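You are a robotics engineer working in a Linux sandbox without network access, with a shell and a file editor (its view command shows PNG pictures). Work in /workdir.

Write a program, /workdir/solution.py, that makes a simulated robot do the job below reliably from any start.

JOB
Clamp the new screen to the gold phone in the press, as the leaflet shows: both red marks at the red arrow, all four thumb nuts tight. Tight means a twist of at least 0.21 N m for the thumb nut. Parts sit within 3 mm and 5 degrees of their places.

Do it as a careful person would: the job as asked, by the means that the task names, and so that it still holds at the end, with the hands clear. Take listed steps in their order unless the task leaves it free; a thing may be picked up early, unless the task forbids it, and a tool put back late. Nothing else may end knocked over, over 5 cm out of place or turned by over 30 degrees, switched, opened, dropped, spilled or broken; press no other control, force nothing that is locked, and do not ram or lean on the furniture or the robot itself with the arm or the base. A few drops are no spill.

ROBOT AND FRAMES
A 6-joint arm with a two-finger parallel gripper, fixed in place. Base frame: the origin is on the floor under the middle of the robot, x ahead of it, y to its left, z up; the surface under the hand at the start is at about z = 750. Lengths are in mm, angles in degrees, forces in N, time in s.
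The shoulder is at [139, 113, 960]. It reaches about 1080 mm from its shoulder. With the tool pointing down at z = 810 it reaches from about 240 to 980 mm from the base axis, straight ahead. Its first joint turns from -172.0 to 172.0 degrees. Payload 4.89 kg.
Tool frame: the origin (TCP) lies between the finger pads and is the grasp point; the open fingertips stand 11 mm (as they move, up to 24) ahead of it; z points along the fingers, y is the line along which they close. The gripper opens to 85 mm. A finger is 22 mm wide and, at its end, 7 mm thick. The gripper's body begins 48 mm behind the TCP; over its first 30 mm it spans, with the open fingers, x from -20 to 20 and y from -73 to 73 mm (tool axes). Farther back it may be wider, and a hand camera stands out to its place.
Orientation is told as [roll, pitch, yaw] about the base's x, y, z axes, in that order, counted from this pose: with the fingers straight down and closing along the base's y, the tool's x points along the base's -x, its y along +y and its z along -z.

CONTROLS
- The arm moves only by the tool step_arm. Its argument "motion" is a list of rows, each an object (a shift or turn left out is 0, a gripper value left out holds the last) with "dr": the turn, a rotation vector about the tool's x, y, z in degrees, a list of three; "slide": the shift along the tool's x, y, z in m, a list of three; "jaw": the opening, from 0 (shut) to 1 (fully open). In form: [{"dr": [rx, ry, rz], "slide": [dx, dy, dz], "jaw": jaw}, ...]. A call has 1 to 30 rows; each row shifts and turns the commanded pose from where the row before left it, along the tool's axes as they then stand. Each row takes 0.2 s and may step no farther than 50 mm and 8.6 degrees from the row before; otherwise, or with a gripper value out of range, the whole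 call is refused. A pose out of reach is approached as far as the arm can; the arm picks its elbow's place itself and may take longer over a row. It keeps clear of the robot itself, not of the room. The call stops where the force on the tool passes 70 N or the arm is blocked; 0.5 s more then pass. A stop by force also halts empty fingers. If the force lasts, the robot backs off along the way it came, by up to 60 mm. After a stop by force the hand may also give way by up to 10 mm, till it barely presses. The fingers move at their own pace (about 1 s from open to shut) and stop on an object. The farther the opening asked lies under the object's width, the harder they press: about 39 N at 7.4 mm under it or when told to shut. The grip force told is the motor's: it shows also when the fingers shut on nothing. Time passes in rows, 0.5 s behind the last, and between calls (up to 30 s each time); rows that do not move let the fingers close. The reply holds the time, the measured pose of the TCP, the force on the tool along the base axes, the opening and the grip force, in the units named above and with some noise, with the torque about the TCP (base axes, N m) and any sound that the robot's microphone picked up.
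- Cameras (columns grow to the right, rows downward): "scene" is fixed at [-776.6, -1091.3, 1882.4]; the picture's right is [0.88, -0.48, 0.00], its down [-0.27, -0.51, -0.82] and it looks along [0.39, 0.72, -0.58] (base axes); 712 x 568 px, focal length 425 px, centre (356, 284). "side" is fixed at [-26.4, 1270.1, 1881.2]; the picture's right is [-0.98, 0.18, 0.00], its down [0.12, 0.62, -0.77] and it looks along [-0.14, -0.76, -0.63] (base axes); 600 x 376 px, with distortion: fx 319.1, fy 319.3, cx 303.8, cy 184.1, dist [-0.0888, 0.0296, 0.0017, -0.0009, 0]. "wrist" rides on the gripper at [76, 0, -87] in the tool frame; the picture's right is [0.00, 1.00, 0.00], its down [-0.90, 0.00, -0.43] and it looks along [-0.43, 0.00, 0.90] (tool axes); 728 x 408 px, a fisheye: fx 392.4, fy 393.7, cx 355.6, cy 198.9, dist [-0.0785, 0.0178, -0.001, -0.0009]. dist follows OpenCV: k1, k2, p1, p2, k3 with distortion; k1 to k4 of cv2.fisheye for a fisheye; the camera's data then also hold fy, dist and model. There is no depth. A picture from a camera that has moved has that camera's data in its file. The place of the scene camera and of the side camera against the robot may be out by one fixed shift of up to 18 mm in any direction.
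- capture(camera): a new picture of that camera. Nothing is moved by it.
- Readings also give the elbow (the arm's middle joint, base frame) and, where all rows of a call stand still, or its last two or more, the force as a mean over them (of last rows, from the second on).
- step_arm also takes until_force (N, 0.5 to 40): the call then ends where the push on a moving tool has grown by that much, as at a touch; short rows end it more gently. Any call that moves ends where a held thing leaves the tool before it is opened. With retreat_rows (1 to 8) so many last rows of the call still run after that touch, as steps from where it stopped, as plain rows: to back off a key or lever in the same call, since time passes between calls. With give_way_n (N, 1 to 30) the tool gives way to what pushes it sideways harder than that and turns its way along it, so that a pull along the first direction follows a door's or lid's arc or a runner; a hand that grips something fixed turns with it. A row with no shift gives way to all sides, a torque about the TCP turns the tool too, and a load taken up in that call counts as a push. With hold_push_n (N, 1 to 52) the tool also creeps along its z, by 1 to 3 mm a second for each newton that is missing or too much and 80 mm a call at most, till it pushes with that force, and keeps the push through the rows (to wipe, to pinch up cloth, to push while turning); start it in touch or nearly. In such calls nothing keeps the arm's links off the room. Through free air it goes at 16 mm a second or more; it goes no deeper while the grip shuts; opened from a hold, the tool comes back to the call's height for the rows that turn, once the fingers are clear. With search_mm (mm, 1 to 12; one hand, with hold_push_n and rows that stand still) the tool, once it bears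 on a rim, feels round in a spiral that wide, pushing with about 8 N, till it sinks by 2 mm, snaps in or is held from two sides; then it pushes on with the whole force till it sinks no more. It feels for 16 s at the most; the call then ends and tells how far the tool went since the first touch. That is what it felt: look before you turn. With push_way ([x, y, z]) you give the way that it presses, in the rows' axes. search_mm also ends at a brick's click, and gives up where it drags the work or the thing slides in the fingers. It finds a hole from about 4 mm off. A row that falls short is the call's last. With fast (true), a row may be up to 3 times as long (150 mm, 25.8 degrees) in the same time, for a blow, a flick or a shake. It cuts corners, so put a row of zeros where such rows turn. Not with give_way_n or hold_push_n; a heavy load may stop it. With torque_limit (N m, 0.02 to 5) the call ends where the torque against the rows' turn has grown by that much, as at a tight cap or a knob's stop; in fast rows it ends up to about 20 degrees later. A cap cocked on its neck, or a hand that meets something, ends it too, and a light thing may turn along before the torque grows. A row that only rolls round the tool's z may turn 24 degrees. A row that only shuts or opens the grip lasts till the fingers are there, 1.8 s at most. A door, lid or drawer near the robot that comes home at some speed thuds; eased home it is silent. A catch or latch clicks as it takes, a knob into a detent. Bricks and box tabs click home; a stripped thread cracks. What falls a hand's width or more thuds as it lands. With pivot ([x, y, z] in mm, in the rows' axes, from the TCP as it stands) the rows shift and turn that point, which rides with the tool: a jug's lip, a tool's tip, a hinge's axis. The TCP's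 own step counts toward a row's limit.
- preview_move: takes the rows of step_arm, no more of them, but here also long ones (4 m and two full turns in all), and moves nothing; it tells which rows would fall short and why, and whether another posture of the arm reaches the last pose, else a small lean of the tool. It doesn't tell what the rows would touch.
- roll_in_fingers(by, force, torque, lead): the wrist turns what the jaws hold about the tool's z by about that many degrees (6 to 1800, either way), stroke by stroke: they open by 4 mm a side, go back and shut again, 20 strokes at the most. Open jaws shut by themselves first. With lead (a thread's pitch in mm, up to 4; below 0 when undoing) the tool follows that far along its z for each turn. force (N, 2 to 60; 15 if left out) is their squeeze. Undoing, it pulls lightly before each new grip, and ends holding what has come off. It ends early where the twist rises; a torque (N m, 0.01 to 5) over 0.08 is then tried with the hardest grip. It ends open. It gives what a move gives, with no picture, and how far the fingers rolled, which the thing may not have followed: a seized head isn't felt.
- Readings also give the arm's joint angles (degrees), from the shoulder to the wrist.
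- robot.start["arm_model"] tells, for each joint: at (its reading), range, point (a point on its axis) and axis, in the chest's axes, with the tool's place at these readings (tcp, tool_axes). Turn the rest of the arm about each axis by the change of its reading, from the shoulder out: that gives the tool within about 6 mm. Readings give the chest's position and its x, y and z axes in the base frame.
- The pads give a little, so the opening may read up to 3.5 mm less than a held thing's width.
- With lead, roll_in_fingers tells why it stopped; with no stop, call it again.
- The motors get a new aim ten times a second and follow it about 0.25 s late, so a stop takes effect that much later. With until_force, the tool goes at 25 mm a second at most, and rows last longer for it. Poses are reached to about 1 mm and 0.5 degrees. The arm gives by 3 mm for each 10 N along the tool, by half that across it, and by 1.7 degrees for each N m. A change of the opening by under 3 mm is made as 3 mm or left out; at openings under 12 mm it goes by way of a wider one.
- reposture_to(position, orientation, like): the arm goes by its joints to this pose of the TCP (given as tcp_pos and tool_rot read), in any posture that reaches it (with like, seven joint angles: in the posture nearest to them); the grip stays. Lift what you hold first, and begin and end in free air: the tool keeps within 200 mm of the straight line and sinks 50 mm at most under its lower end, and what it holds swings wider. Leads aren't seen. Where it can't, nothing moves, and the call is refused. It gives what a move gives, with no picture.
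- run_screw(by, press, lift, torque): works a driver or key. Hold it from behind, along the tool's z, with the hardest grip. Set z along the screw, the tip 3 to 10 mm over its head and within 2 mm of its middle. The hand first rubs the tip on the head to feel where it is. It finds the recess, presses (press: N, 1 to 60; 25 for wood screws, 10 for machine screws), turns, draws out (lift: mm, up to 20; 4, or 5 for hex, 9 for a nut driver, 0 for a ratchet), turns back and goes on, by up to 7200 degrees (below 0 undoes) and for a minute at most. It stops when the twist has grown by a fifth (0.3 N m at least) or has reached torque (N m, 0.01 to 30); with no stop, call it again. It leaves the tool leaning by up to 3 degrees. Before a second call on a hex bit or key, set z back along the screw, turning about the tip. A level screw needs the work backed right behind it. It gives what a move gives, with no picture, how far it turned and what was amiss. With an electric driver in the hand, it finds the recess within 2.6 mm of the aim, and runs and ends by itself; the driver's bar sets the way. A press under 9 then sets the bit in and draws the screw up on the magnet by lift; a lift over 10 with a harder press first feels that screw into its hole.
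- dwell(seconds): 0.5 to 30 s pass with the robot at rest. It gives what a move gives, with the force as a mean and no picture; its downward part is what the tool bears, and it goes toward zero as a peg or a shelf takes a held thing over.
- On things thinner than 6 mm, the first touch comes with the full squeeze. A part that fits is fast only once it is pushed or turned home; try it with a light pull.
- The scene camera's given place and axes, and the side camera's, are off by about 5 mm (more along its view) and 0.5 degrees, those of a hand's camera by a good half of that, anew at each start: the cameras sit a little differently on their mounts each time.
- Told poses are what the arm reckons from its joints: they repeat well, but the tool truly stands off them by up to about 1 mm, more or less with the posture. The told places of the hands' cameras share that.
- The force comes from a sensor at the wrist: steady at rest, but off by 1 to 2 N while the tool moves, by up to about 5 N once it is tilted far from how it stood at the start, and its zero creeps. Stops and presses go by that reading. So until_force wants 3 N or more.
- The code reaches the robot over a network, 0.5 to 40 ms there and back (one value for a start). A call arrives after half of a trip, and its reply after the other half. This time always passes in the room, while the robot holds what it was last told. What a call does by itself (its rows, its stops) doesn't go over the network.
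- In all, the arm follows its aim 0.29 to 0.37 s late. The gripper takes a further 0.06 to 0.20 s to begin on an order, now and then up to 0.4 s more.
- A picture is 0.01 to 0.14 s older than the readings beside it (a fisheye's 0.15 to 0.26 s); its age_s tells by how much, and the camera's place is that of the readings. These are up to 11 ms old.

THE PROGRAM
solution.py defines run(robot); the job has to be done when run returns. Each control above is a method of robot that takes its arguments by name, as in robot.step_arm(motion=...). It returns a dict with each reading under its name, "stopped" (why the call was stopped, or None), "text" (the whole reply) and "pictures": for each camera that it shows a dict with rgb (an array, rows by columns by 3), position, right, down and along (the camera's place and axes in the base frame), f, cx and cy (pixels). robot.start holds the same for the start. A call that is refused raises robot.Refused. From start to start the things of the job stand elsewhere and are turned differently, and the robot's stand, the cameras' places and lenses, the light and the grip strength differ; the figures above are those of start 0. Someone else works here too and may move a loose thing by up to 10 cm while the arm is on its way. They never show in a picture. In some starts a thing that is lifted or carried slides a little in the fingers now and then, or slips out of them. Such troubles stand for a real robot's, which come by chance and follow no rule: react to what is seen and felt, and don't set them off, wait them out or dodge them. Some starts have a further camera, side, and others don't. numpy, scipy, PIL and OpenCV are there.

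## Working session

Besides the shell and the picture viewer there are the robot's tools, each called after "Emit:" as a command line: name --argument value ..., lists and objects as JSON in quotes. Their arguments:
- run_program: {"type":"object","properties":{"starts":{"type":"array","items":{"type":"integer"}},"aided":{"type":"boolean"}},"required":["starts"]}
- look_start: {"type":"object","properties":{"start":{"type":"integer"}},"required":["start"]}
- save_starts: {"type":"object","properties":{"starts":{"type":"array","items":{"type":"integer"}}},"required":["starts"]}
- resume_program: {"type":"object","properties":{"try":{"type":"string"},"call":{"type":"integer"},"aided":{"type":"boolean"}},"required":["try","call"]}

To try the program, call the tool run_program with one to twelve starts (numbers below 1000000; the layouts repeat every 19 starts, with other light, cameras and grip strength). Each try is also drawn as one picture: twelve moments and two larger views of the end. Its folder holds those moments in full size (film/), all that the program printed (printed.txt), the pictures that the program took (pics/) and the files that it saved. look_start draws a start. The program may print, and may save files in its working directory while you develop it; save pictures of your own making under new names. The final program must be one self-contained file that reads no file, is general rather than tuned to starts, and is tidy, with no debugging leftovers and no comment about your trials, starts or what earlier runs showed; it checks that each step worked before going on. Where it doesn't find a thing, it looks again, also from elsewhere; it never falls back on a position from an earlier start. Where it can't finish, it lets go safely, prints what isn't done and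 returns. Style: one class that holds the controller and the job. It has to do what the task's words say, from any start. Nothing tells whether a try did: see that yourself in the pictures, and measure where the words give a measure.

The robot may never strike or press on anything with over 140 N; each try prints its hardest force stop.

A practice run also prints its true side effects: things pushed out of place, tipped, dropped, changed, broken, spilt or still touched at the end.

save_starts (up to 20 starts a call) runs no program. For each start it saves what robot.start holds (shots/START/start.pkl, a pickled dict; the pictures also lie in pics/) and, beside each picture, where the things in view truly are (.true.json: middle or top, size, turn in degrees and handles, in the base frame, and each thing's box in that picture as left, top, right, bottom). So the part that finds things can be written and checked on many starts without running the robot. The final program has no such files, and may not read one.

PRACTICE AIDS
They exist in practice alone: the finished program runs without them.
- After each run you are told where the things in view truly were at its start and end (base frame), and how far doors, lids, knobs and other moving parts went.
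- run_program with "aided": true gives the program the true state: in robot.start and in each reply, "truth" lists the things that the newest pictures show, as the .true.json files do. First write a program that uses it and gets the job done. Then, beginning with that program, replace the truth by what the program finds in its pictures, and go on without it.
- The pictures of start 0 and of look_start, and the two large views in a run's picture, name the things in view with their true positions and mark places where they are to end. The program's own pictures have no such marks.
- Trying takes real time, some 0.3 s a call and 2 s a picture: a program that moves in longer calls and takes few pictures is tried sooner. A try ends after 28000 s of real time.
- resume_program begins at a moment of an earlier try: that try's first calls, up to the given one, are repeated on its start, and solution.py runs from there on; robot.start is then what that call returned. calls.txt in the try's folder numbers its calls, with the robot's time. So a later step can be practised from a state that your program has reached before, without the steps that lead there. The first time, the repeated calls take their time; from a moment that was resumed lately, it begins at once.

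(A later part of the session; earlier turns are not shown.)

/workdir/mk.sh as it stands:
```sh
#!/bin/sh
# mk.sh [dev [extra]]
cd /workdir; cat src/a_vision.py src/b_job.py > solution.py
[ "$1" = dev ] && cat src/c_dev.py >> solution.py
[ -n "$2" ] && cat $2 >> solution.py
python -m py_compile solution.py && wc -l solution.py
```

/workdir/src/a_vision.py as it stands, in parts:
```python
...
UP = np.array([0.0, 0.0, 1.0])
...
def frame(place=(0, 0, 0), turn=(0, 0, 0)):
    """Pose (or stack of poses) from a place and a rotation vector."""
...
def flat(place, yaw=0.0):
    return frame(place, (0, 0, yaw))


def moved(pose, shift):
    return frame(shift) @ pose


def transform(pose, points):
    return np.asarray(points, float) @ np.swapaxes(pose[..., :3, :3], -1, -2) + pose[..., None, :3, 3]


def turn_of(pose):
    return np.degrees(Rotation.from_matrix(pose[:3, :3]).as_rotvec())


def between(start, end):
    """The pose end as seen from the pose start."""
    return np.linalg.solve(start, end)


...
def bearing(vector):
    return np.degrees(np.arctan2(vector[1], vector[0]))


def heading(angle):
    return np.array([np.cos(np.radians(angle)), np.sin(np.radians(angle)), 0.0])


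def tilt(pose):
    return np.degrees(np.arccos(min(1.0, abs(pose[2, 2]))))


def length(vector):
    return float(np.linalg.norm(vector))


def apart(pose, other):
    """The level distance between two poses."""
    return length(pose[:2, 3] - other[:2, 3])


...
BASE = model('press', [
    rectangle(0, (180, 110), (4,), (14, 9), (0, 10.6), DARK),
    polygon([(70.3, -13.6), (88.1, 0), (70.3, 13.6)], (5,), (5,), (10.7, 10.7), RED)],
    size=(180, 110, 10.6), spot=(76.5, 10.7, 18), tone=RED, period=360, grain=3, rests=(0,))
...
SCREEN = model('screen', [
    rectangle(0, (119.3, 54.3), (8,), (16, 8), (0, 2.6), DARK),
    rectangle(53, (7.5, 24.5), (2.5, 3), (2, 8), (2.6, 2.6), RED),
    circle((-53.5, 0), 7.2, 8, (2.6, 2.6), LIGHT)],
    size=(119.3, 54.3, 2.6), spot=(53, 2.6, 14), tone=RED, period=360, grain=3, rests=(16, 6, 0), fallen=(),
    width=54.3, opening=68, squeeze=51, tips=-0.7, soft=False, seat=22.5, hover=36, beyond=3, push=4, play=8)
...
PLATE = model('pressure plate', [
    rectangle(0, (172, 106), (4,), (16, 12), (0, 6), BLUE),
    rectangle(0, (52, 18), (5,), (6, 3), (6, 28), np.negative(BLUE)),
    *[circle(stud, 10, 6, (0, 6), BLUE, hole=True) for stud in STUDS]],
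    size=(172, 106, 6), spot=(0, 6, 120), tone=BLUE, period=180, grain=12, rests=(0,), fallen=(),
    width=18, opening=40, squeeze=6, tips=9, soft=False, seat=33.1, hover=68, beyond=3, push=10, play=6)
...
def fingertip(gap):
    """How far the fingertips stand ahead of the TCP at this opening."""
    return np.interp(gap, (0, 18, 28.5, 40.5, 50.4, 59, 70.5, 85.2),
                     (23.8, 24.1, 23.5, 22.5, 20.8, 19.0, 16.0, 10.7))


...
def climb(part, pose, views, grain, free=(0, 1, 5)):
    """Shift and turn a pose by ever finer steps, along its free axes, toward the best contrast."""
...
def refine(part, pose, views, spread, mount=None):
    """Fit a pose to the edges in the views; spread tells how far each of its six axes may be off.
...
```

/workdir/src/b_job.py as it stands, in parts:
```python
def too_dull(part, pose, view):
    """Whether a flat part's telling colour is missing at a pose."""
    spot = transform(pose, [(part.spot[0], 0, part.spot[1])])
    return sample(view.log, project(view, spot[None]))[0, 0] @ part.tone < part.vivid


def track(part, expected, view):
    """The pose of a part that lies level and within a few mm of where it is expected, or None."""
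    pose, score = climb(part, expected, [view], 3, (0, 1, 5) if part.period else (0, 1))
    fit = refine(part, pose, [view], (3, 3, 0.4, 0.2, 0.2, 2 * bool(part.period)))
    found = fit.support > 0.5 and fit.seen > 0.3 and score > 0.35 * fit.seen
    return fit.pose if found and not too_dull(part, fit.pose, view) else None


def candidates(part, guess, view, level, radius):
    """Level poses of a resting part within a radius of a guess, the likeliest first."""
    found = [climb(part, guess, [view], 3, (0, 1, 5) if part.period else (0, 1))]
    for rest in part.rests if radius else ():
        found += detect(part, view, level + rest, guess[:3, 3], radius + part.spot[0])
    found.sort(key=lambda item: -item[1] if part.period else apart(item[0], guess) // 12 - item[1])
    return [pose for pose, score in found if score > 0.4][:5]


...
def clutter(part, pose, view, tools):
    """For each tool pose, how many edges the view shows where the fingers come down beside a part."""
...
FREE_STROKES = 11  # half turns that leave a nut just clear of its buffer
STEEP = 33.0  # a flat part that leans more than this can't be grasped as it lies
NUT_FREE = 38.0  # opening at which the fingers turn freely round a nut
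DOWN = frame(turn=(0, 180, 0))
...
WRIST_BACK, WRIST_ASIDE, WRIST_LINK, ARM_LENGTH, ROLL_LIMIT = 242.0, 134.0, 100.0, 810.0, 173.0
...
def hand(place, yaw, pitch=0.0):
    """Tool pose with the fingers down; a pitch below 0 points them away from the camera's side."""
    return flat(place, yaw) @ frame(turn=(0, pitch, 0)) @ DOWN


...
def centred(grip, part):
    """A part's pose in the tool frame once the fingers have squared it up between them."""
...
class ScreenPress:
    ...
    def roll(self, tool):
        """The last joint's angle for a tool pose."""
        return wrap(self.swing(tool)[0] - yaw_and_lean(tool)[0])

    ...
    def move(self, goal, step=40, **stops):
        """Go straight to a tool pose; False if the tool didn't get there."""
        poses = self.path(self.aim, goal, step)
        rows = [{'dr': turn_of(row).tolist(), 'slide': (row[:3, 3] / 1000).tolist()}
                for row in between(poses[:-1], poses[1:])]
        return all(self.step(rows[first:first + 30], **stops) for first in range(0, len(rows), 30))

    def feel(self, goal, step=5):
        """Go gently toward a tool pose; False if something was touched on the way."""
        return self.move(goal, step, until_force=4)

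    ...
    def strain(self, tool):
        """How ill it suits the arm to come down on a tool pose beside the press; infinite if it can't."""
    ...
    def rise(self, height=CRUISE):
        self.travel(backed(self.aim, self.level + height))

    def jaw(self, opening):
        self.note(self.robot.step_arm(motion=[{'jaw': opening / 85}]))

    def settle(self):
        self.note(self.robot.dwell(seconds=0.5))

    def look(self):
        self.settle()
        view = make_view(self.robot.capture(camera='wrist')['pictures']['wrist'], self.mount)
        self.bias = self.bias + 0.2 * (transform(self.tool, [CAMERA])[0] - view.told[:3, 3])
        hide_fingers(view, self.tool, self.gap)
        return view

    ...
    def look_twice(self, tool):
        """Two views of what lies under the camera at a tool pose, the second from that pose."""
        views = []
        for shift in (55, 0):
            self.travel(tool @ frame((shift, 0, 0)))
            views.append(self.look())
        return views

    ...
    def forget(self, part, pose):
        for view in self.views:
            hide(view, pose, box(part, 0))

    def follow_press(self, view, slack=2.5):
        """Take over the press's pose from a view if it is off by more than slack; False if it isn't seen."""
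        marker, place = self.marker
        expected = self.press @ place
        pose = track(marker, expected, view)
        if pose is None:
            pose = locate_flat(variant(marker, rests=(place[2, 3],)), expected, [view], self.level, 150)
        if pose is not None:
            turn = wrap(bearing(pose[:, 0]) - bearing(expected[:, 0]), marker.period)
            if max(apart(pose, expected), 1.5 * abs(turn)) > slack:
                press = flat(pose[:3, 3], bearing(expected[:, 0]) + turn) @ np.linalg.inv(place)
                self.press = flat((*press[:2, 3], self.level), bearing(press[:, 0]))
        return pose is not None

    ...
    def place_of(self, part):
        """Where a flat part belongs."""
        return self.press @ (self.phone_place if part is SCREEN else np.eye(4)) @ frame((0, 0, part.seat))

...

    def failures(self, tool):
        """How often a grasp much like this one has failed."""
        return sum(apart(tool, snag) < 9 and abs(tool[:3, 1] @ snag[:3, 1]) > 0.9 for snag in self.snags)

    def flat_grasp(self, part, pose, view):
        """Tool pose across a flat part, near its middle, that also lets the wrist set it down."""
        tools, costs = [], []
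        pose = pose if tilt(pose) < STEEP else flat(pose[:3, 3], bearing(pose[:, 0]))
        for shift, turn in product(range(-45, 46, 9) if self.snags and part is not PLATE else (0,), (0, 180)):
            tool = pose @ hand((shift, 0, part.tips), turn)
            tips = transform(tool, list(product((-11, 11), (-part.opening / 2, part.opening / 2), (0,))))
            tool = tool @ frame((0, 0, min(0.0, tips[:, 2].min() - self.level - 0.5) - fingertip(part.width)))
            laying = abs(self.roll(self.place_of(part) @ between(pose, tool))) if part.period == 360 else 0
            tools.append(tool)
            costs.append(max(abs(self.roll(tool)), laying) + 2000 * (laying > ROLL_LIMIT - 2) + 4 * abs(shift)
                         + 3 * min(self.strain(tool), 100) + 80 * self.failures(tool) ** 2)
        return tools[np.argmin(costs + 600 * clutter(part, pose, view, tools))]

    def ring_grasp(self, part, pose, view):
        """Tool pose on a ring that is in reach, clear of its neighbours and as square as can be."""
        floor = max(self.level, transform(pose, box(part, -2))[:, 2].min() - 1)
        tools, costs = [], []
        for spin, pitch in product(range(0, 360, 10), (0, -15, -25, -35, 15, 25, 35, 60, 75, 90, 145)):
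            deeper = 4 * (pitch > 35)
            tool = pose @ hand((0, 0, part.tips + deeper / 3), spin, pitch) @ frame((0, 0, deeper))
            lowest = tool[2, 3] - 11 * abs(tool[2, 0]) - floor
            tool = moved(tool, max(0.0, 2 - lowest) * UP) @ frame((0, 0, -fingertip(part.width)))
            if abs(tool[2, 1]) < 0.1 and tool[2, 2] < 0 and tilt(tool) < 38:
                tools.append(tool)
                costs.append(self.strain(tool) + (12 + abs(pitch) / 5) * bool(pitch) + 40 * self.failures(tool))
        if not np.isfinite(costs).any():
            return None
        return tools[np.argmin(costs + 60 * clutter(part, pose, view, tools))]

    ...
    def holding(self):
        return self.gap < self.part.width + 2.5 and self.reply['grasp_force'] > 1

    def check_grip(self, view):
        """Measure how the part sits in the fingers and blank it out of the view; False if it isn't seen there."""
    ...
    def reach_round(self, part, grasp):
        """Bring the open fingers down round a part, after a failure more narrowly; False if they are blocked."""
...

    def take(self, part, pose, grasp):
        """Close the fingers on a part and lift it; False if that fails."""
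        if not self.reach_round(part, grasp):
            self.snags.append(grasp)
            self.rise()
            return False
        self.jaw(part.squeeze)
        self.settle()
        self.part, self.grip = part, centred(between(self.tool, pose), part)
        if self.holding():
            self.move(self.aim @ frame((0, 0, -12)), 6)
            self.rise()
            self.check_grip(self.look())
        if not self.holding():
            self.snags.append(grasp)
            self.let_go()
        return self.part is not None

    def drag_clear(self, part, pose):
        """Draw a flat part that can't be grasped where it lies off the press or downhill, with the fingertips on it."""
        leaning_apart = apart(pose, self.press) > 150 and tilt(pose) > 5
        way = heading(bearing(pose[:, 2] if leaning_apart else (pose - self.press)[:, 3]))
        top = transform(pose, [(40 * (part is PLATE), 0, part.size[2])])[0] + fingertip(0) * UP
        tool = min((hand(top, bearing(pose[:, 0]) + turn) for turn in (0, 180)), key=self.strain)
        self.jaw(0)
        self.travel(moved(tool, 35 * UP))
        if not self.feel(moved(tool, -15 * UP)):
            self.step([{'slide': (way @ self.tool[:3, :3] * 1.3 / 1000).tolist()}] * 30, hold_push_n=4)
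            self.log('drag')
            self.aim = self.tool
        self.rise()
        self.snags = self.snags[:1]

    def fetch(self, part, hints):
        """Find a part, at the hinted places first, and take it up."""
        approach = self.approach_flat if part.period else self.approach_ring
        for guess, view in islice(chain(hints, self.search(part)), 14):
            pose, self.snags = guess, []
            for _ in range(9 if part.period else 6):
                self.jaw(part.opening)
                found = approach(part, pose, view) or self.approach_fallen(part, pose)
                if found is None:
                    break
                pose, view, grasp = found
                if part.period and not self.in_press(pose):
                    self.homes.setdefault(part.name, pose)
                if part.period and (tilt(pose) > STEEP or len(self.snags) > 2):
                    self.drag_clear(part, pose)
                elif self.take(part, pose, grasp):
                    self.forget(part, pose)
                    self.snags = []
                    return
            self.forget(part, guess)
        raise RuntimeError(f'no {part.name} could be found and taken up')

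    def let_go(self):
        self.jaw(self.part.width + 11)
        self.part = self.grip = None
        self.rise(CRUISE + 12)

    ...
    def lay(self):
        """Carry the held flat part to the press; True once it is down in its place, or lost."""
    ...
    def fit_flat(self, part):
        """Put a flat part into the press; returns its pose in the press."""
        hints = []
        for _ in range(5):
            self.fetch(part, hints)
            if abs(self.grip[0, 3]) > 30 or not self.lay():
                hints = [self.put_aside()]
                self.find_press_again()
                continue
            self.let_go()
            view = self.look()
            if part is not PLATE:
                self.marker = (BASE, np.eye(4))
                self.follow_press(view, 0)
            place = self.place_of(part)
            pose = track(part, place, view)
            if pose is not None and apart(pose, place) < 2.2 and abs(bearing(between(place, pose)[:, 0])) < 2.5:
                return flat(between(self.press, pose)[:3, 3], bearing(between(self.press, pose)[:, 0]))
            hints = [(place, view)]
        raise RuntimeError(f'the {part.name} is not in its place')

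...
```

```bash
cd /workdir; sed 's/  */ /g' runs/038_start0/trace.txt | grep -v refine | grep -E "feel|drag|check_grip|approach_flat" | cut -c1-200 | head -30; echo; sed 's/  */ /g' runs/039_start9/trace.txt | grep -v refine | cut -c1-200 | head -40
```

```text
 approach_flat -> (P<573.5 18.5 764.9 y6.0 t17.6> view2 T<573.1 24.3 783.2 y6.1 t17.6>) 
 feel (T<573.1 24.3 783.2 y6.1 t17.6>) -> False T<573.8 24.3 783.8 y6.0 t17.4> F[-0.2, 0.6, -0.2]
 approach_flat -> (P<574.2 16.8 763.9 y5.5 t16.9> view4 T<555.8 20.7 782.3 y5.5 t16.9>) 
 feel (T<555.8 20.1 780.4 y5.5 t16.9>) -> False T<555.7 20.7 784.0 y5.6 t16.8> F[0.5, -0.3, 0.7]
 approach_flat -> (P<574.8 16.2 763.5 y5.8 t15.6> view6 T<565.2 20.5 782.0 y5.8 t15.6>) 
 feel (T<565.3 19.9 780.1 y5.8 t15.6>) -> False T<564.6 20.7 783.6 y6.0 t15.5> F[-0.7, 0.4, 0.8]
 approach_flat -> (P<575.1 16.3 763.7 y6.1 t15.8> view8 T<583.5 22.5 782.3 y6.1 t15.8>) 
 feel (T<575.0 17.0 775.0 y6.1 t0.0>) -> False T<575.2 16.8 790.3 y6.0 t0.1> F[0.2, 0.2, 1.4]
 drag T<570.5 55.7 780.3 y6.0 t0.1> F [-0.6, -1.1, 0.2] T 0.01 gap 0.0 27.9 TRUE[[511.0, -421.0] z[756.0, 771.0] y179 t0] 
 approach_flat -> (P<575.2 21.4 762.4 y6.1 t14.1> view10 T<556.7 24.1 781.0 y6.1 t14.1>) 
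 feel (T<556.8 23.7 779.1 y6.1 t14.1>) -> False T<557.4 24.3 782.5 y6.1 t14.1> F[-0.7, 0.0, 0.5]
 approach_flat -> (P<576.7 19.8 761.4 y6.4 t12.1> view12 T<567.1 22.8 780.1 y6.4 t12.1>) 
 feel (T<567.2 22.3 778.2 y6.4 t12.1>) -> False T<567.0 22.7 781.7 y6.4 t12.1> F[-0.7, -0.7, 2.0]
 check_grip -> False gap 51.3 f0 grip [-7.9 -0. 23.67] [0. 0.03 0. ] at P<573.2 36.0 835.7 y6.5 t12.2> TRUE[[577.0, 17.0] z[756.0, 771.0] y7 t13] #14
 approach_flat -> (P<577.8 16.7 762.0 y6.4 t13.2> view15 T<541.4 17.1 780.6 y6.4 t13.2>) 
 feel (T<577.7 17.3 773.3 y6.4 t0.0>) -> False T<578.3 17.5 789.4 y6.5 t0.1> F[-0.2, 0.1, 1.6]
 drag T<573.4 55.7 780.1 y6.5 t0.1> F [0.6, -1.7, 2.5] T 0.02 gap 0.0 28.6 TRUE[[511.0, -421.0] z[756.0, 771.0] y179 t0] 
 approach_flat -> (P<577.5 19.8 762.0 y7.2 t13.1> view17 T<559.1 21.9 780.7 y7.2 t13.1>) 
 feel (T<559.1 21.4 778.7 y7.2 t13.1>) -> False T<559.3 22.2 782.3 y7.5 t13.4> F[-0.8, 0.5, 0.5]
 check_grip -> False gap 51.3 f0 grip [-17.95 0. 22.23] [0. 0.16 0. ] at P<575.4 36.7 837.4 y7.2 t13.1> TRUE[[577.0, 20.0] z[756.0, 770.0] y7 t12] #19
 approach_flat -> (P<578.0 19.2 762.1 y7.2 t12.8> view20 T<568.5 22.3 780.9 y7.2 t12.8>) 
 feel (T<568.6 21.8 778.9 y7.2 t12.8>) -> False T<568.8 22.5 782.1 y7.2 t12.6> F[-0.3, 0.3, 0.4]
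 approach_flat -> (P<582.5 13.7 759.7 y6.6 t14.1> view30 T<583.1 18.6 779.3 y7.0 t14.1>) 
 feel (T<583.1 18.6 779.3 y7.0 t14.1>) -> False T<583.9 21.2 792.0 y7.2 t13.7> F[-0.7, 0.8, 1.6]
 approach_flat -> (P<580.6 13.8 761.2 y6.9 t13.8> view32 T<571.7 17.3 780.2 y7.1 t13.8>) 
 feel (T<571.7 16.8 778.2 y7.1 t13.8>) -> False T<572.5 17.6 782.7 y7.0 t13.8> F[-0.3, 0.4, 0.4]
 approach_flat -> (P<578.7 14.0 762.3 y7.8 t13.1> view34 T<560.2 15.8 781.0 y7.8 t13.1>) 
 feel (T<560.2 15.4 779.1 y7.8 t13.1>) -> False T<560.3 15.9 781.9 y7.8 t13.1> F[-0.5, 0.4, 0.9]
 approach_flat -> (P<579.4 10.1 762.0 y9.3 t13.4> view36 T<552.0 10.2 780.7 y9.3 t13.4>) 
 feel (T<579.3 10.7 773.3 y9.3 t0.0>) -> False T<579.4 11.1 789.5 y9.4 t0.1> F[0.6, -0.2, 1.2]

> fit_flat (pressure plate) t=322
 > fetch (pressure plate ((P<341.0 574.8 782.7 y89.2 t0.0> view0))) t=322
 locate -> P<252.2 571.9 787.6 y90.2 t27.9> TRUE[[248.0, 573.0] z[764.0, 839.0] y91 t27] #1
 locate -> P<253.2 572.1 788.8 y90.3 t26.9> TRUE[[248.0, 573.0] z[764.0, 839.0] y91 t27] #2
 locate -> P<252.7 572.0 788.9 y90.2 t27.0> TRUE[[248.0, 573.0] z[764.0, 839.0] y91 t27] #3
 approach_flat -> (P<252.7 572.0 788.9 y90.2 t27.0> view2 T<237.7 572.6 818.4 y90.4 t27.0>) 
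 feel (T<237.7 572.6 818.4 y90.4 t27.0>) -> True T<237.4 572.6 819.1 y90.1 t26.8> F[-1.2, 0.0, 1.8]
 check_grip -> True gap 17.9 f24 grip [-0.04 0. 34.06] [ 0. -0.14 0. ] at P<233.8 572.5 827.4 y90.0 t27.1> TRUE[[228.0, 573.0] z[803.0, 877.0] y91 t27] #4
 take -> True 
 > lay () t=346
 check_grip -> True gap 17.9 f23 grip [-0.25 0.85 34.56] [ 0.1 -0.57 0.01] at P<190.6 577.1 833.8 y89.3 t0.4> TRUE[[192.0, 577.0] z[833.0, 863.0] y89 t1] #5
 track (foam pad P<341.0 574.8 774.7 y89.2 t0.0> view5) -> P<346.6 574.4 774.8 y90.2 t0.3> TRUE[[343.0, 575.0] z[775.0, 788.0] y-91 t2] #5
 follow_press -> True P<346.6 574.4 749.6 y90.2 t0.0>TRUE[[342.0, 575.0] z[750.0, 811.0] y89 t0]
 > set_down (P<346.6 574.4 782.7 y90.2 t0.0>) t=348
 check_grip -> True gap 17.9 f23 grip [-0.25 0.85 34.56] [ 0.1 -0.57 0.01] at P<345.8 574.3 817.2 y90.0 t0.1> TRUE[[347.0, 574.0] z[818.0, 846.0] y90 t0] #6
 push False T<346.9 574.5 845.1 y90.0 t0.5> gap 17.9 TRUE[[347.0, 575.0] z[811.0, 839.0] y90 t0]
 check_grip -> True gap 17.9 f24 grip [-0.4 0.79 34.4 ] [-0.05 -0.55 -0.03] at P<346.3 574.6 810.7 y90.0 t0.2> TRUE[[347.0, 575.0] z[811.0, 839.0] y90 t0] #7
 search T<342.6 576.1 837.2 y89.3 t2.3> F [-0.7, 0.3, -2.1] T 0.09 gap 17.9 24.7 stopped in row 3: it sank and bears again, or is held from two sides; the commanded pose is now the measured one TRUE[[
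 push False T<342.6 576.2 832.4 y89.3 t2.1> gap 17.9 TRUE[[343.0, 576.0] z[799.0, 827.0] y89 t0]
 check_grip -> True gap 17.9 f23 grip [-0.4 0.79 34.4 ] [-0.05 -0.55 -0.03] at P<341.7 575.4 798.4 y89.3 t1.9> TRUE[[343.0, 576.0] z[799.0, 828.0] y89 t0] #8
 search T<342.4 575.0 818.6 y89.3 t3.2> F [-0.9, -0.2, -0.1] T 0.05 gap 17.9 24.1 stopped in row 3: it sank and bears again, or is held from two sides; the commanded pose is now the measured one TRUE[
 push True T<342.3 575.3 817.0 y89.3 t3.2> gap 17.9 TRUE[[343.0, 575.0] z[784.0, 812.0] y89 t0]
 set_down (P<346.6 574.4 782.7 y90.2 t0.0>) -> True T<342.3 575.3 817.0 y89.3 t3.2> F[-1.6, -0.4, 6.2]TRUE[[343.0, 575.0] z[784.0, 812.0] y89 t0]
 track (pressure plate P<346.6 574.4 782.7 y90.2 t0.0> view9) -> P<341.6 574.7 782.9 y89.1 t0.4> TRUE[[342.0, 575.0] z[782.0, 817.0] y89 t2] #9
 > fetch (pressure plate ((P<346.6 574.4 782.7 y90.2 t0.0> view9))) t=379
 locate -> P<341.3 574.3 785.3 y89.3 t0.8> TRUE[[342.0, 575.0] z[782.0, 817.0] y89 t2] #10
 locate -> P<341.4 574.3 784.7 y89.3 t2.0> TRUE[[342.0, 575.0] z[782.0, 817.0] y89 t2] #11
 approach_flat -> (P<341.4 574.3 784.7 y89.3 t0.0> view10 T<341.4 574.3 817.8 y89.3 t0.0>) 
 feel (T<341.4 574.3 817.8 y89.3 t0.0>) -> True T<341.4 574.3 817.8 y89.1 t0.2> F[-0.6, -0.5, 0.3]
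 check_grip -> True gap 17.9 f24 grip [-0.11 -0. 33.02] [ 0. -0.2 0. ] at P<341.1 574.0 824.0 y89.6 t0.2> TRUE[[342.0, 575.0] z[824.0, 853.0] y90 t0] #12
 take -> True 
 > lay () t=396
 check_grip -> True gap 17.9 f24 grip [-0.11 -0. 33.02] [ 0. -0.2 0. ] at P<197.4 574.6 834.7 y90.1 t0.1> TRUE[[198.0, 575.0] z[835.0, 864.0] y90 t0] #13
 track (foam pad P<346.6 574.4 774.7 y90.2 t0.0> view13) -> P<341.8 575.9 774.5 y89.8 t0.3> TRUE[[341.0, 576.0] z[775.0, 786.0] y-91 t1] #13
 follow_press -> True P<341.8 575.9 749.6 y89.8 t0.0>TRUE[[342.0, 575.0] z[750.0, 811.0] y89 t0]
 > set_down (P<341.8 575.9 782.7 y89.8 t0.0>) t=400
 check_grip -> True gap 17.9 f24 grip [-0.11 -0. 33.02] [ 0. -0.2 0. ] at P<342.2 575.9 817.2 y89.6 t0.1> TRUE[[342.0, 577.0] z[817.0, 847.0] y90 t0] #14
 push False T<341.8 575.3 831.6 y89.6 t0.2> gap 17.9 TRUE[[342.0, 576.0] z[799.0, 827.0] y89 t0]
 check_grip -> True gap 17.9 f24 grip [-0.11 -0. 33.02] [ 0. -0.2 0. ] at P<341.8 575.3 798.6 y89.6 t0.1> TRUE[[342.0, 576.0] z[799.0, 827.0] y89 t0] #15
 search T<342.3 575.3 816.5 y89.4 t0.8> F [-0.5, 0.2, -0.4] T 0.03 gap 17.9 24.0 stopped in row 3: it sank and bears again, or is held from two sides; the commanded pose is now the measured one TRUE[[
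```

```bash
cd /workdir; python - <<'E'
b=open('src/b_job.py').read()
def rep(old,new):
    global b
    assert b.count(old)==1,(b.count(old),old)
    b=b.replace(old,new)
rep(b[b.index("    def drag_clear("):b.index("    def fetch(")],'')
rep('''STEEP = 33.0  # a flat part that leans more than this can't be grasped as it lies
''','')
rep('''                if part.period and (tilt(pose) > STEEP or len(self.snags) > 2):
                    self.drag_clear(part, pose)
                elif self.take(part, pose, grasp):
                    self.forget(part, pose)
                    self.snags = []
                    return
''','''                if self.take(part, pose, grasp):
                    self.forget(part, pose)
                    self.snags = []
                    return pose
''')
rep('''"""Find a part, at the hinted places first, and take it up."""''','''"""Find a part, at the hinted places first, and take it up; returns how it lay."""''')
rep(b[b.index("    def failures("):b.index("    def ring_grasp(")],'''    def failures(self, tool):
        """How often a grasp much like this one has failed."""
        return sum(apart(tool, snag) < 8 and abs(tool[:3, 1] @ snag[:3, 1]) > 0.9
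                   and abs(abs(tool[2, 1]) - abs(snag[2, 1])) < 0.06 for snag in self.snags)

    def flat_grasp(self, part, pose, view):
        """Tool pose across a flat part, near its middle and as square as can be, that lets the wrist set it down."""
        lean, half = np.degrees(np.arcsin(pose[2, 1])), part.size[2] / 2
        shifts, shares = (range(-45, 46, 9), (0, 0.5, 1)) if self.snags and part is not PLATE else ((0,), (0,))
        tools, costs = [], []
        for shift, share, turn in product(shifts, shares, (0, 180)):
            slant = min(max(share * abs(lean), abs(lean) - 28), 22)
            depth = half - part.tips + part.width / 2 * np.sin(np.radians(slant))
            tool = pose @ frame((shift, 0, half), (-np.sign(lean) * slant, 0, 0)) @ hand((0, 0, -depth), turn)
            tips = transform(tool, list(product((-11, 11), (-part.opening / 2, part.opening / 2), (0,))))
            tool = tool @ frame((0, 0, min(0.0, tips[:, 2].min() - self.level - 0.5) - fingertip(part.width)))
            laying = abs(self.roll(self.place_of(part) @ between(pose, tool))) if part.period == 360 else 0
            tools.append(tool)
            costs.append(max(abs(self.roll(tool)), laying) + 2000 * (laying > ROLL_LIMIT - 2) + 4 * abs(shift)
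                         + slant + 3 * min(self.strain(tool), 100) + 120 * self.failures(tool) ** 2)
        return tools[np.argmin(costs + 600 * clutter(part, pose, view, tools))]

''')
rep('''            self.fetch(part, hints)
            if abs(self.grip[0, 3]) > 30 or not self.lay():
''','''            leaning = tilt(self.fetch(part, hints)) > 3 and part is not PLATE
            if leaning or abs(self.grip[0, 3]) > 30 or not self.lay():
''')
rep('''            self.let_go()
            view = self.look()
            if part is not PLATE:
                self.marker = (BASE, np.eye(4))
                self.follow_press(view, 0)
            place = self.place_of(part)
            pose = track(part, place, view)
            if pose is not None and apart(pose, place) < 2.2 and abs(bearing(between(place, pose)[:, 0])) < 2.5:
                return flat(between(self.press, pose)[:3, 3], bearing(between(self.press, pose)[:, 0]))
            hints = [(place, view)]
''','''            self.let_go()
            views = self.look_twice(self.aim)
            if part is not PLATE:
                self.marker = (BASE, np.eye(4))
                self.follow_press(views[-1], 0)
            place = self.place_of(part)
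            pose = track(part, place, views)
            if pose is not None:
                error = between(place, pose)
                if length(error[:3, 3]) < 2.7 and length(turn_of(error)) < 3.5:
                    return flat((*between(self.press, pose)[:2, 3], part.seat), bearing(between(self.press, pose)[:, 0]))
            hints = [(place, views[-1])]
''')
rep(b[b.index("def track("):b.index("def candidates(")],'''def track(part, expected, views):
    """The pose of a part within a few mm of where it is expected, or None; height and lean take two views."""
    stereo = len(views) > 1
    pose, score = climb(part, expected, views, 3, (0, 1, 2, 5) if stereo else (0, 1, 5))
    fit = refine(part, pose, views, (3, 3, 3, 1, 1, 2) if stereo else (3, 3, 0.4, 0.2, 0.2, 2))
    found = fit.support > 0.5 and fit.seen > 0.3 and score > 0.35 * fit.seen
    return fit.pose if found and not too_dull(part, fit.pose, views[-1]) else None


''')
rep("pose = track(marker, expected, view)","pose = track(marker, expected, [view])")
open('src/b_job.py','w').write(b)
E
grep -n "track(" src/b_job.py; ./mk.sh dev x_res.py
```

```text
9:def track(part, expected, views):
424:        pose = track(marker, expected, [view])
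747:            pose = track(part, place, views)
1408 solution.py
```

Emit:
resume_program --try "036_start0" --call 137 --aided true

```text
start 0: the program ran to its end; ended at 855 s after 555 calls; force stops 0; side effects: none; picture: runs/040_start0/film.png
truly, at the start (base frame, mm): press base middle [605.0, -148.0, 781.0], turned -82.0 degrees; gold phone body middle [557.0, -7.0, 770.0], turned -85.0 degrees; new screen middle [549.0, 83.0, 767.0], turned -85.0 degrees; orange foam pad middle [677.0, 48.0, 770.0], turned 5.0 degrees; blue pressure plate middle [595.0, -302.0, 764.0], turned -90.0 degrees; yellow buffer middle [615.0, -394.0, 762.0], turned -26.0 degrees; yellow buffer middle [427.0, -110.0, 756.0], turned 132.0 degrees; yellow buffer middle [408.0, -249.0, 756.0], turned 0.0 degrees; thumb nut middle [511.0, -421.0, 763.0], turned 89.0 degrees; thumb nut middle [573.0, -454.0, 763.0], turned -90.0 degrees; thumb nut middle [630.0, -454.0, 763.0], turned -90.0 degrees; thumb nut middle [833.0, -491.0, 757.0], turned -172.0 degrees; ribbed plywood board middle [600.0, 42.0, 758.0], turned -85.0 degrees; plywood peg board middle [601.0, -427.0, 755.0], turned -90.0 degrees
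truly, at the end (base frame, mm): press base middle [605.0, -148.0, 781.0], turned -82.0 degrees; gold phone body middle [606.0, -148.0, 770.0], turned -82.0 degrees; new screen middle [581.0, 29.0, 762.0], turned -81.0 degrees; orange foam pad middle [686.0, 46.0, 770.0], turned 9.0 degrees; blue pressure plate middle [595.0, -302.0, 764.0], turned -90.0 degrees; thumb nut middle [511.0, -421.0, 763.0], turned 89.0 degrees; thumb nut middle [573.0, -454.0, 763.0], turned -90.0 degrees; thumb nut middle [630.0, -454.0, 763.0], turned -90.0 degrees; thumb nut middle [833.0, -491.0, 757.0], turned -172.0 degrees; grey cleaning caddy middle [466.0, 569.0, 766.0], turned -90.0 degrees; green swab tube middle [463.0, 750.0, 792.0], turned -90.0 degrees; blue screen spray middle [553.0, 750.0, 802.0], turned -90.0 degrees; yellow dust brush middle [378.0, 745.0, 799.0], turned -90.0 degrees; red air blower middle [518.0, 830.0, 802.0], turned -90.0 degrees; purple putty pot middle [433.0, 830.0, 778.0], turned -90.0 degrees; orange wipes pack middle [343.0, 825.0, 786.0], turned -65.0 degrees
Not done: no screen could be found and taken up.
END t=855 real=501 cpu=73
```

Emit:
resume_program --try "036_start16" --call 208 --aided true

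```text
start 16: the program ran to its end; ended at 355 s after 67 calls; force stops 0; side effects: none; picture: runs/041_start16/film.png
truly, at the start (base frame, mm): press base middle [398.0, -180.0, 781.0], turned 11.0 degrees; gold phone body middle [577.0, -154.0, 770.0], turned -87.0 degrees; new screen middle [572.0, -64.0, 767.0], turned -87.0 degrees; orange foam pad middle [699.0, -101.0, 770.0], turned 3.0 degrees; blue pressure plate middle [584.0, -315.0, 764.0], turned -148.0 degrees; yellow buffer middle [804.0, -564.0, 756.0], turned -141.0 degrees; yellow buffer middle [403.0, -400.0, 756.0], turned 83.0 degrees; yellow buffer middle [846.0, -527.0, 756.0], turned 77.0 degrees; yellow buffer middle [460.0, -532.0, 756.0], turned -147.0 degrees; thumb nut middle [509.0, -507.0, 764.0], turned -162.0 degrees; thumb nut middle [580.0, -565.0, 763.0], turned -90.0 degrees; thumb nut middle [637.0, -565.0, 763.0], turned -90.0 degrees; thumb nut middle [716.0, -443.0, 757.0], turned -32.0 degrees; plywood peg board middle [609.0, -538.0, 755.0], turned -90.0 degrees; sim reader middle [561.0, -641.0, 765.0], turned -92.0 degrees
truly, at the end (base frame, mm): press base middle [398.0, -180.0, 781.0], turned 11.0 degrees; gold phone body middle [397.0, -179.0, 770.0], turned 11.0 degrees; new screen middle [398.0, -179.0, 774.0], turned 11.0 degrees; orange foam pad middle [398.0, -180.0, 780.0], turned 11.0 degrees; blue pressure plate middle [584.0, -315.0, 764.0], turned -148.0 degrees; yellow buffer middle [804.0, -564.0, 756.0], turned -141.0 degrees; yellow buffer middle [403.0, -400.0, 756.0], turned 83.0 degrees; yellow buffer middle [846.0, -527.0, 756.0], turned 77.0 degrees; yellow buffer middle [460.0, -532.0, 756.0], turned -147.0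 degrees; thumb nut middle [509.0, -507.0, 764.0], turned -162.0 degrees; thumb nut middle [580.0, -565.0, 763.0], turned -90.0 degrees; thumb nut middle [637.0, -565.0, 763.0], turned -90.0 degrees; thumb nut middle [716.0, -443.0, 757.0], turned -32.0 degrees; ribbed plywood board middle [620.0, -107.0, 758.0], turned -87.0 degrees; pink cloth middle [495.0, 158.0, 772.0], its own corners [[453.0, 258.0, 751.0], [455.0, 172.0, 751.0], [557.0, 58.0, 751.0], [561.0, 188.0, 751.0]], 24% lying open
END t=355 real=50 cpu=4
```

```bash
cd /workdir; for r in 040_start0 041_start16; do sed 's/  */ /g' runs/$r/trace.txt | grep -v refine | grep -E "feel|put_aside|check_grip|approach_flat|track|RESULT|Error" | cut -c1-200 | head -30; echo; done
```

```text
 approach_flat -> (P<573.6 18.5 764.8 y6.0 t17.8> view2 T<573.1 24.4 783.2 y6.1 t17.8>) 
 feel (T<573.1 24.4 783.2 y6.1 t17.8>) -> True T<572.9 24.3 783.7 y6.0 t17.6> F[-0.3, 1.2, 0.2]
 approach_flat -> (P<575.1 15.6 763.2 y6.6 t14.8> view4 T<565.6 19.5 781.9 y6.6 t14.8>) 
 feel (T<565.7 19.0 780.0 y6.6 t14.8>) -> False T<565.4 19.4 783.0 y6.6 t14.7> F[-0.7, 0.5, 0.7]
 check_grip -> False gap 50.7 f0 grip [-8.89 0. 22.1 ] [ 0. -0.09 0. ] at P<572.7 35.0 837.0 y6.6 t14.7> TRUE[[575.0, 16.0] z[756.0, 772.0] y7 t14] #6
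 approach_flat -> (P<578.0 14.4 761.5 y6.2 t14.4> view7 T<569.4 15.6 777.5 y6.3 t7.4>) 
 feel (T<569.3 15.4 775.5 y6.3 t7.4>) -> False T<569.6 15.5 779.2 y6.2 t7.5> F[-0.3, -0.3, 0.9]
 approach_flat -> (P<576.6 16.1 762.8 y6.3 t14.1> view9 T<576.7 16.4 775.5 y6.3 t0.3>) 
 feel (T<576.7 16.4 773.5 y6.3 t0.3>) -> False T<576.7 16.2 774.8 y6.2 t0.2> F[-0.2, -0.6, 0.3]
 check_grip -> False gap 51.3 f0 grip [ 0.25 0. 16.18] [0. 0.27 0. ] at P<576.5 16.9 842.7 y6.5 t0.7> TRUE[[575.0, 20.0] z[756.0, 770.0] y7 t12] #11
 approach_flat -> (P<576.0 19.2 762.4 y6.3 t12.4> view12 T<567.0 18.5 775.8 y6.3 t0.2>) 
 feel (T<567.0 18.5 773.8 y6.3 t0.2>) -> False T<567.5 19.0 774.7 y6.2 t0.1> F[-1.1, 0.1, 1.6]
 approach_flat -> (P<575.8 21.7 762.0 y6.0 t12.4> view14 T<575.7 23.6 778.2 y6.0 t6.2>) 
 feel (T<575.7 23.4 776.2 y6.0 t6.2>) -> False T<575.6 23.3 778.2 y6.1 t6.2> F[-0.2, 0.1, 0.8]
 check_grip -> False gap 51.3 f0 grip [ 0.36 0. 19.92] [ 0. -0.06 0. ] at P<574.7 30.5 838.8 y6.2 t6.0> TRUE[[575.0, 25.0] z[756.0, 769.0] y7 t11] #16
 approach_flat -> (P<575.1 24.7 761.8 y7.2 t12.0> view17 T<565.7 27.6 780.7 y7.2 t12.0>) 
 feel (T<565.7 27.2 778.7 y7.2 t12.0>) -> False T<565.2 27.5 781.7 y7.1 t12.0> F[-0.2, -0.2, 0.7]
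 approach_flat -> (P<576.0 23.1 761.8 y7.6 t11.3> view19 T<575.5 26.8 780.7 y7.6 t11.3>) 
 feel (T<575.6 26.4 778.7 y7.6 t11.3>) -> False T<575.5 27.7 781.2 y7.3 t11.4> F[-1.0, 0.4, 0.4]
 check_grip -> False gap 51.3 f0 grip [ 0.18 -0. 22.29] [0. 0.11 0. ] at P<573.4 38.3 837.5 y7.4 t11.4> TRUE[[576.0, 24.0] z[756.0, 769.0] y8 t11] #21
 approach_flat -> (P<576.3 22.7 761.6 y7.6 t11.0> view22 T<558.0 24.0 780.5 y7.6 t11.0>) 
 feel (T<558.1 23.6 778.6 y7.6 t11.0>) -> False T<558.5 24.2 780.9 y7.7 t11.0> F[-1.2, 0.1, 0.1]
 check_grip -> False gap 50.7 f0 grip [-17.4 0. 23.25] [0. 0.14 0. ] at P<573.1 37.0 835.8 y7.7 t10.9> TRUE[[576.0, 24.0] z[756.0, 769.0] y8 t11] #24
 approach_flat -> (P<579.1 22.7 759.2 y6.8 t12.5> view33 T<579.4 27.0 778.5 y7.1 t12.5>) 
 feel (T<579.4 27.0 778.5 y7.1 t12.5>) -> False T<579.5 27.7 781.0 y6.9 t12.5> F[-1.1, 0.3, 0.6]
 approach_flat -> (P<582.7 14.7 760.0 y9.5 t11.6> view35 T<573.8 17.1 779.2 y9.7 t11.6>) 
 feel (T<573.8 16.7 777.2 y9.7 t11.6>) -> False T<574.2 17.0 781.4 y10.0 t11.3> F[-0.6, 0.9, 0.1]
 approach_flat -> (P<582.7 14.9 760.2 y9.7 t11.7> view37 T<574.1 15.2 776.9 y9.8 t6.1>) 
 feel (T<574.0 15.0 774.9 y9.8 t6.1>) -> False T<574.1 15.8 778.5 y9.6 t5.9> F[-0.5, 0.1, 0.8]
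 check_grip -> False gap 51.3 f0 grip [-8.61 0. 22.2 ] [0. 0.4 0. ] at P<583.8 22.1 837.4 y9.7 t5.6> TRUE[[580.0, 19.0] z[756.0, 769.0] y10 t11] #39

 approach_flat -> (P<445.7 -169.6 769.2 y100.7 t40.9> view2 T<454.6 -168.0 784.2 y-79.3 t28.0>) 
 feel (T<454.6 -168.0 784.2 y-79.3 t28.0>) -> True T<454.5 -167.4 783.9 y-79.5 t27.9> F[1.4, 1.3, 0.2]
 check_grip -> True gap 51.2 f4 grip [-1.23 -0.44 22.35] [-0.04 0.35 -0.06] at P<482.7 -164.2 839.5 y100.8 t27.9> TRUE[[485.0, -163.0] z[823.0, 868.0] y101 t40] #4
 > put_aside () t=305
 feel (T<700.4 -99.5 783.0 y-86.5 t0.3>) -> True T<700.1 -99.8 782.5 y-86.7 t0.6> F[1.0, -0.2, 1.4]TRUE[[699.0, -101.0] z[765.0, 778.0] y93 t5]
 put_aside () -> (P<700.1 -100.9 766.6 y93.4 t0.0> view5) 
 track (press P<399.2 -179.7 750.3 y100.7 t0.0> (view6)) -> P<398.8 -179.4 750.6 y100.7 t0.1> TRUE[[398.0, -180.0] z[750.0, 811.0] y101 t0] #6
 approach_flat -> (P<700.1 -100.1 766.8 y93.4 t0.0> view7 T<700.1 -100.1 787.4 y-86.6 t0.0>) 
 feel (T<700.1 -100.1 787.4 y-86.6 t0.0>) -> True T<700.3 -100.2 787.3 y-86.8 t0.3> F[0.5, -0.4, -0.3]
 check_grip -> True gap 51.2 f4 grip [-0.59 0.24 21.85] [-0.1 -0.51 -0.08] at P<700.0 -100.8 836.4 y93.2 t0.2> TRUE[[699.0, -101.0] z[836.0, 844.0] y93 t0] #9
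 check_grip -> True gap 51.2 f4 grip [-0.43 0.11 21.45] [ 0.04 -0.51 0.06] at P<508.8 -159.5 846.6 y101.1 t0.3> TRUE[[508.0, -160.0] z[846.0, 855.0] y101 t0] #10
 track (press P<399.2 -179.7 750.3 y100.7 t0.0> (view10)) -> P<398.2 -179.6 750.0 y100.9 t0.2> TRUE[[398.0, -180.0] z[750.0, 811.0] y101 t0] #10
 check_grip -> True gap 51.2 f4 grip [-0.73 0.42 21.71] [ 0.01 -0.31 0. ] at P<399.0 -180.0 788.3 y100.5 t0.3> TRUE[[398.0, -180.0] z[788.0, 796.0] y100 t1] #11
 track (press P<399.2 -179.7 750.3 y100.7 t0.0> (view13)) -> P<399.2 -179.7 750.3 y100.7 t0.2> TRUE[[398.0, -180.0] z[750.0, 811.0] y101 t0] #13
 track (foam pad P<399.2 -179.7 775.4 y100.7 t0.0> (view12 view13)) -> P<399.1 -180.3 774.8 y101.0 t0.3> TRUE[[398.0, -180.0] z[776.0, 784.0] y101 t0] #13
RESULT P<-0.6 0.1 25.1 y0.3 t0.0>
```

```bash
cd /workdir; python - <<'E'
b=open('src/b_job.py').read()
def rep(old,new):
    global b
    assert b.count(old)==1,(b.count(old),old)
    b=b.replace(old,new)
rep(b[b.index("    def take("):b.index("    def fetch(")],'''    def lift(self, part, pose):
        """Close the fingers on a part and lift it; they open again if it doesn't come along."""
        self.jaw(part.squeeze)
        self.settle()
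        self.part, self.grip = part, centred(between(self.tool, pose), part)
        if self.holding():
            self.move(self.aim @ frame((0, 0, -12)), 6)
            self.rise()
            self.check_grip(self.look())
        if not self.holding():
            self.let_go()

    def take(self, part, pose, grasp):
        """Try a grasp; False if it fails. A leaning screen that has slipped is pushed off its prop instead."""
        if self.reach_round(part, grasp):
            if part is SCREEN and tilt(pose) > 5 and len(self.snags) % 2:
                self.move(moved(self.aim, 2 * UP))
                self.feel(moved(self.aim, 22 * heading(bearing(pose[:, 2]))))
            else:
                self.lift(part, pose)
        if not self.part:
            self.snags.append(grasp)
            self.rise()
        return self.part is not None

''')
open('src/b_job.py','w').write(b)
E
./mk.sh dev x_res.py
```

```text
1415 solution.py
```

Emit:
resume_program --try "036_start0" --call 137 --aided true

```text
start 0: the program ran to its end; ended at 569 s after 314 calls; force stops 0; side effects: none; picture: runs/042_start0/film.png
truly, at the start (base frame, mm): press base middle [605.0, -148.0, 781.0], turned -82.0 degrees; gold phone body middle [557.0, -7.0, 770.0], turned -85.0 degrees; new screen middle [549.0, 83.0, 767.0], turned -85.0 degrees; orange foam pad middle [677.0, 48.0, 770.0], turned 5.0 degrees; blue pressure plate middle [595.0, -302.0, 764.0], turned -90.0 degrees; yellow buffer middle [615.0, -394.0, 762.0], turned -26.0 degrees; yellow buffer middle [427.0, -110.0, 756.0], turned 132.0 degrees; yellow buffer middle [408.0, -249.0, 756.0], turned 0.0 degrees; thumb nut middle [511.0, -421.0, 763.0], turned 89.0 degrees; thumb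 nut middle [573.0, -454.0, 763.0], turned -90.0 degrees; thumb nut middle [630.0, -454.0, 763.0], turned -90.0 degrees; thumb nut middle [833.0, -491.0, 757.0], turned -172.0 degrees; ribbed plywood board middle [600.0, 42.0, 758.0], turned -85.0 degrees; plywood peg board middle [601.0, -427.0, 755.0], turned -90.0 degrees
truly, at the end (base frame, mm): press base middle [605.0, -148.0, 781.0], turned -82.0 degrees; gold phone body middle [606.0, -148.0, 770.0], turned -82.0 degrees; new screen middle [578.0, 93.0, 762.0], turned -97.0 degrees; orange foam pad middle [685.0, 80.0, 770.0], turned -8.0 degrees; blue pressure plate middle [595.0, -302.0, 764.0], turned -90.0 degrees; yellow buffer middle [740.0, -394.0, 756.0], turned -109.0 degrees; yellow buffer middle [615.0, -394.0, 762.0], turned -26.0 degrees; yellow buffer middle [427.0, -110.0, 756.0], turned 132.0 degrees; yellow buffer middle [408.0, -249.0, 756.0], turned 0.0 degrees; thumb nut middle [511.0, -421.0, 763.0], turned 89.0 degrees; thumb nut middle [573.0, -454.0, 763.0], turned -90.0 degrees; thumb nut middle [630.0, -454.0, 763.0], turned -90.0 degrees; thumb nut middle [833.0, -491.0, 757.0], turned -172.0 degrees; ribbed plywood board middle [608.0, 90.0, 758.0], turned -97.0 degrees; pink cloth middle [497.0, 262.0, 772.0], its own corners [[453.0, 358.0, 751.0], [455.0, 272.0, 751.0], [567.0, 179.0, 751.0], [563.0, 290.0, 751.0]], 23% lying open; press leaflet middle [886.0, -220.0, 883.0], turned -92.0 degrees
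Not done: no screen could be found and taken up.
END t=569 real=301 cpu=53
```

Emit:
resume_program --try "036_start5" --call 256 --aided true

```text
start 5: the program ran to its end; ended at 832 s after 427 calls; force stops 0; side effects: none; picture: runs/043_start5/film.png
truly, at the start (base frame, mm): press base middle [565.0, -179.0, 781.0], turned 91.0 degrees; gold phone body middle [565.0, -45.0, 770.0], turned -99.0 degrees; new screen middle [578.0, 44.0, 767.0], turned -99.0 degrees; orange foam pad middle [695.0, -20.0, 770.0], turned -9.0 degrees; blue pressure plate middle [647.0, -354.0, 764.0], turned -91.0 degrees; yellow buffer middle [456.0, -310.0, 756.0], turned -169.0 degrees; yellow buffer middle [515.0, -366.0, 756.0], turned 75.0 degrees; yellow buffer middle [706.0, -145.0, 756.0], turned 92.0 degrees; yellow buffer middle [444.0, -477.0, 756.0], turned -78.0 degrees; thumb nut middle [378.0, -341.0, 757.0], turned -117.0 degrees; thumb nut middle [587.0, -447.0, 764.0], turned 108.0 degrees; thumb nut middle [630.0, -504.0, 763.0], turned -90.0 degrees; thumb nut middle [659.0, -456.0, 763.0], turned 12.0 degrees; ribbed plywood board middle [618.0, -8.0, 758.0], turned -99.0 degrees; pink cloth middle [495.0, 208.0, 772.0], its own corners [[453.0, 308.0, 751.0], [455.0, 222.0, 751.0], [557.0, 108.0, 751.0], [561.0, 238.0, 751.0]], 24% lying open
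truly, at the end (base frame, mm): press base middle [565.0, -179.0, 781.0], turned 91.0 degrees; gold phone body middle [566.0, -179.0, 770.0], turned 91.0 degrees; new screen middle [566.0, -179.0, 774.0], turned 91.0 degrees; orange foam pad middle [564.0, -91.0, 763.0], turned 88.0 degrees; blue pressure plate middle [647.0, -354.0, 764.0], turned -91.0 degrees; yellow buffer middle [444.0, -477.0, 756.0], turned -78.0 degrees; thumb nut middle [378.0, -341.0, 757.0], turned -117.0 degrees; thumb nut middle [587.0, -447.0, 764.0], turned 108.0 degrees; thumb nut middle [630.0, -504.0, 763.0], turned -90.0 degrees; thumb nut middle [659.0, -456.0, 763.0], turned 12.0 degrees; purple putty pot middle [433.0, 780.0, 778.0], turned -90.0 degrees; red air blower middle [518.0, 780.0, 802.0], turned -90.0 degrees; green swab tube middle [463.0, 700.0, 792.0], turned -90.0 degrees; orange wipes pack middle [343.0, 775.0, 786.0], turned -65.0 degrees; blue screen spray middle [553.0, 700.0, 802.0], turned -90.0 degrees; yellow dust brush middle [378.0, 695.0, 799.0], turned -90.0 degrees
Not done: no foam pad could be found and taken up.
END t=832 real=341 cpu=40
```

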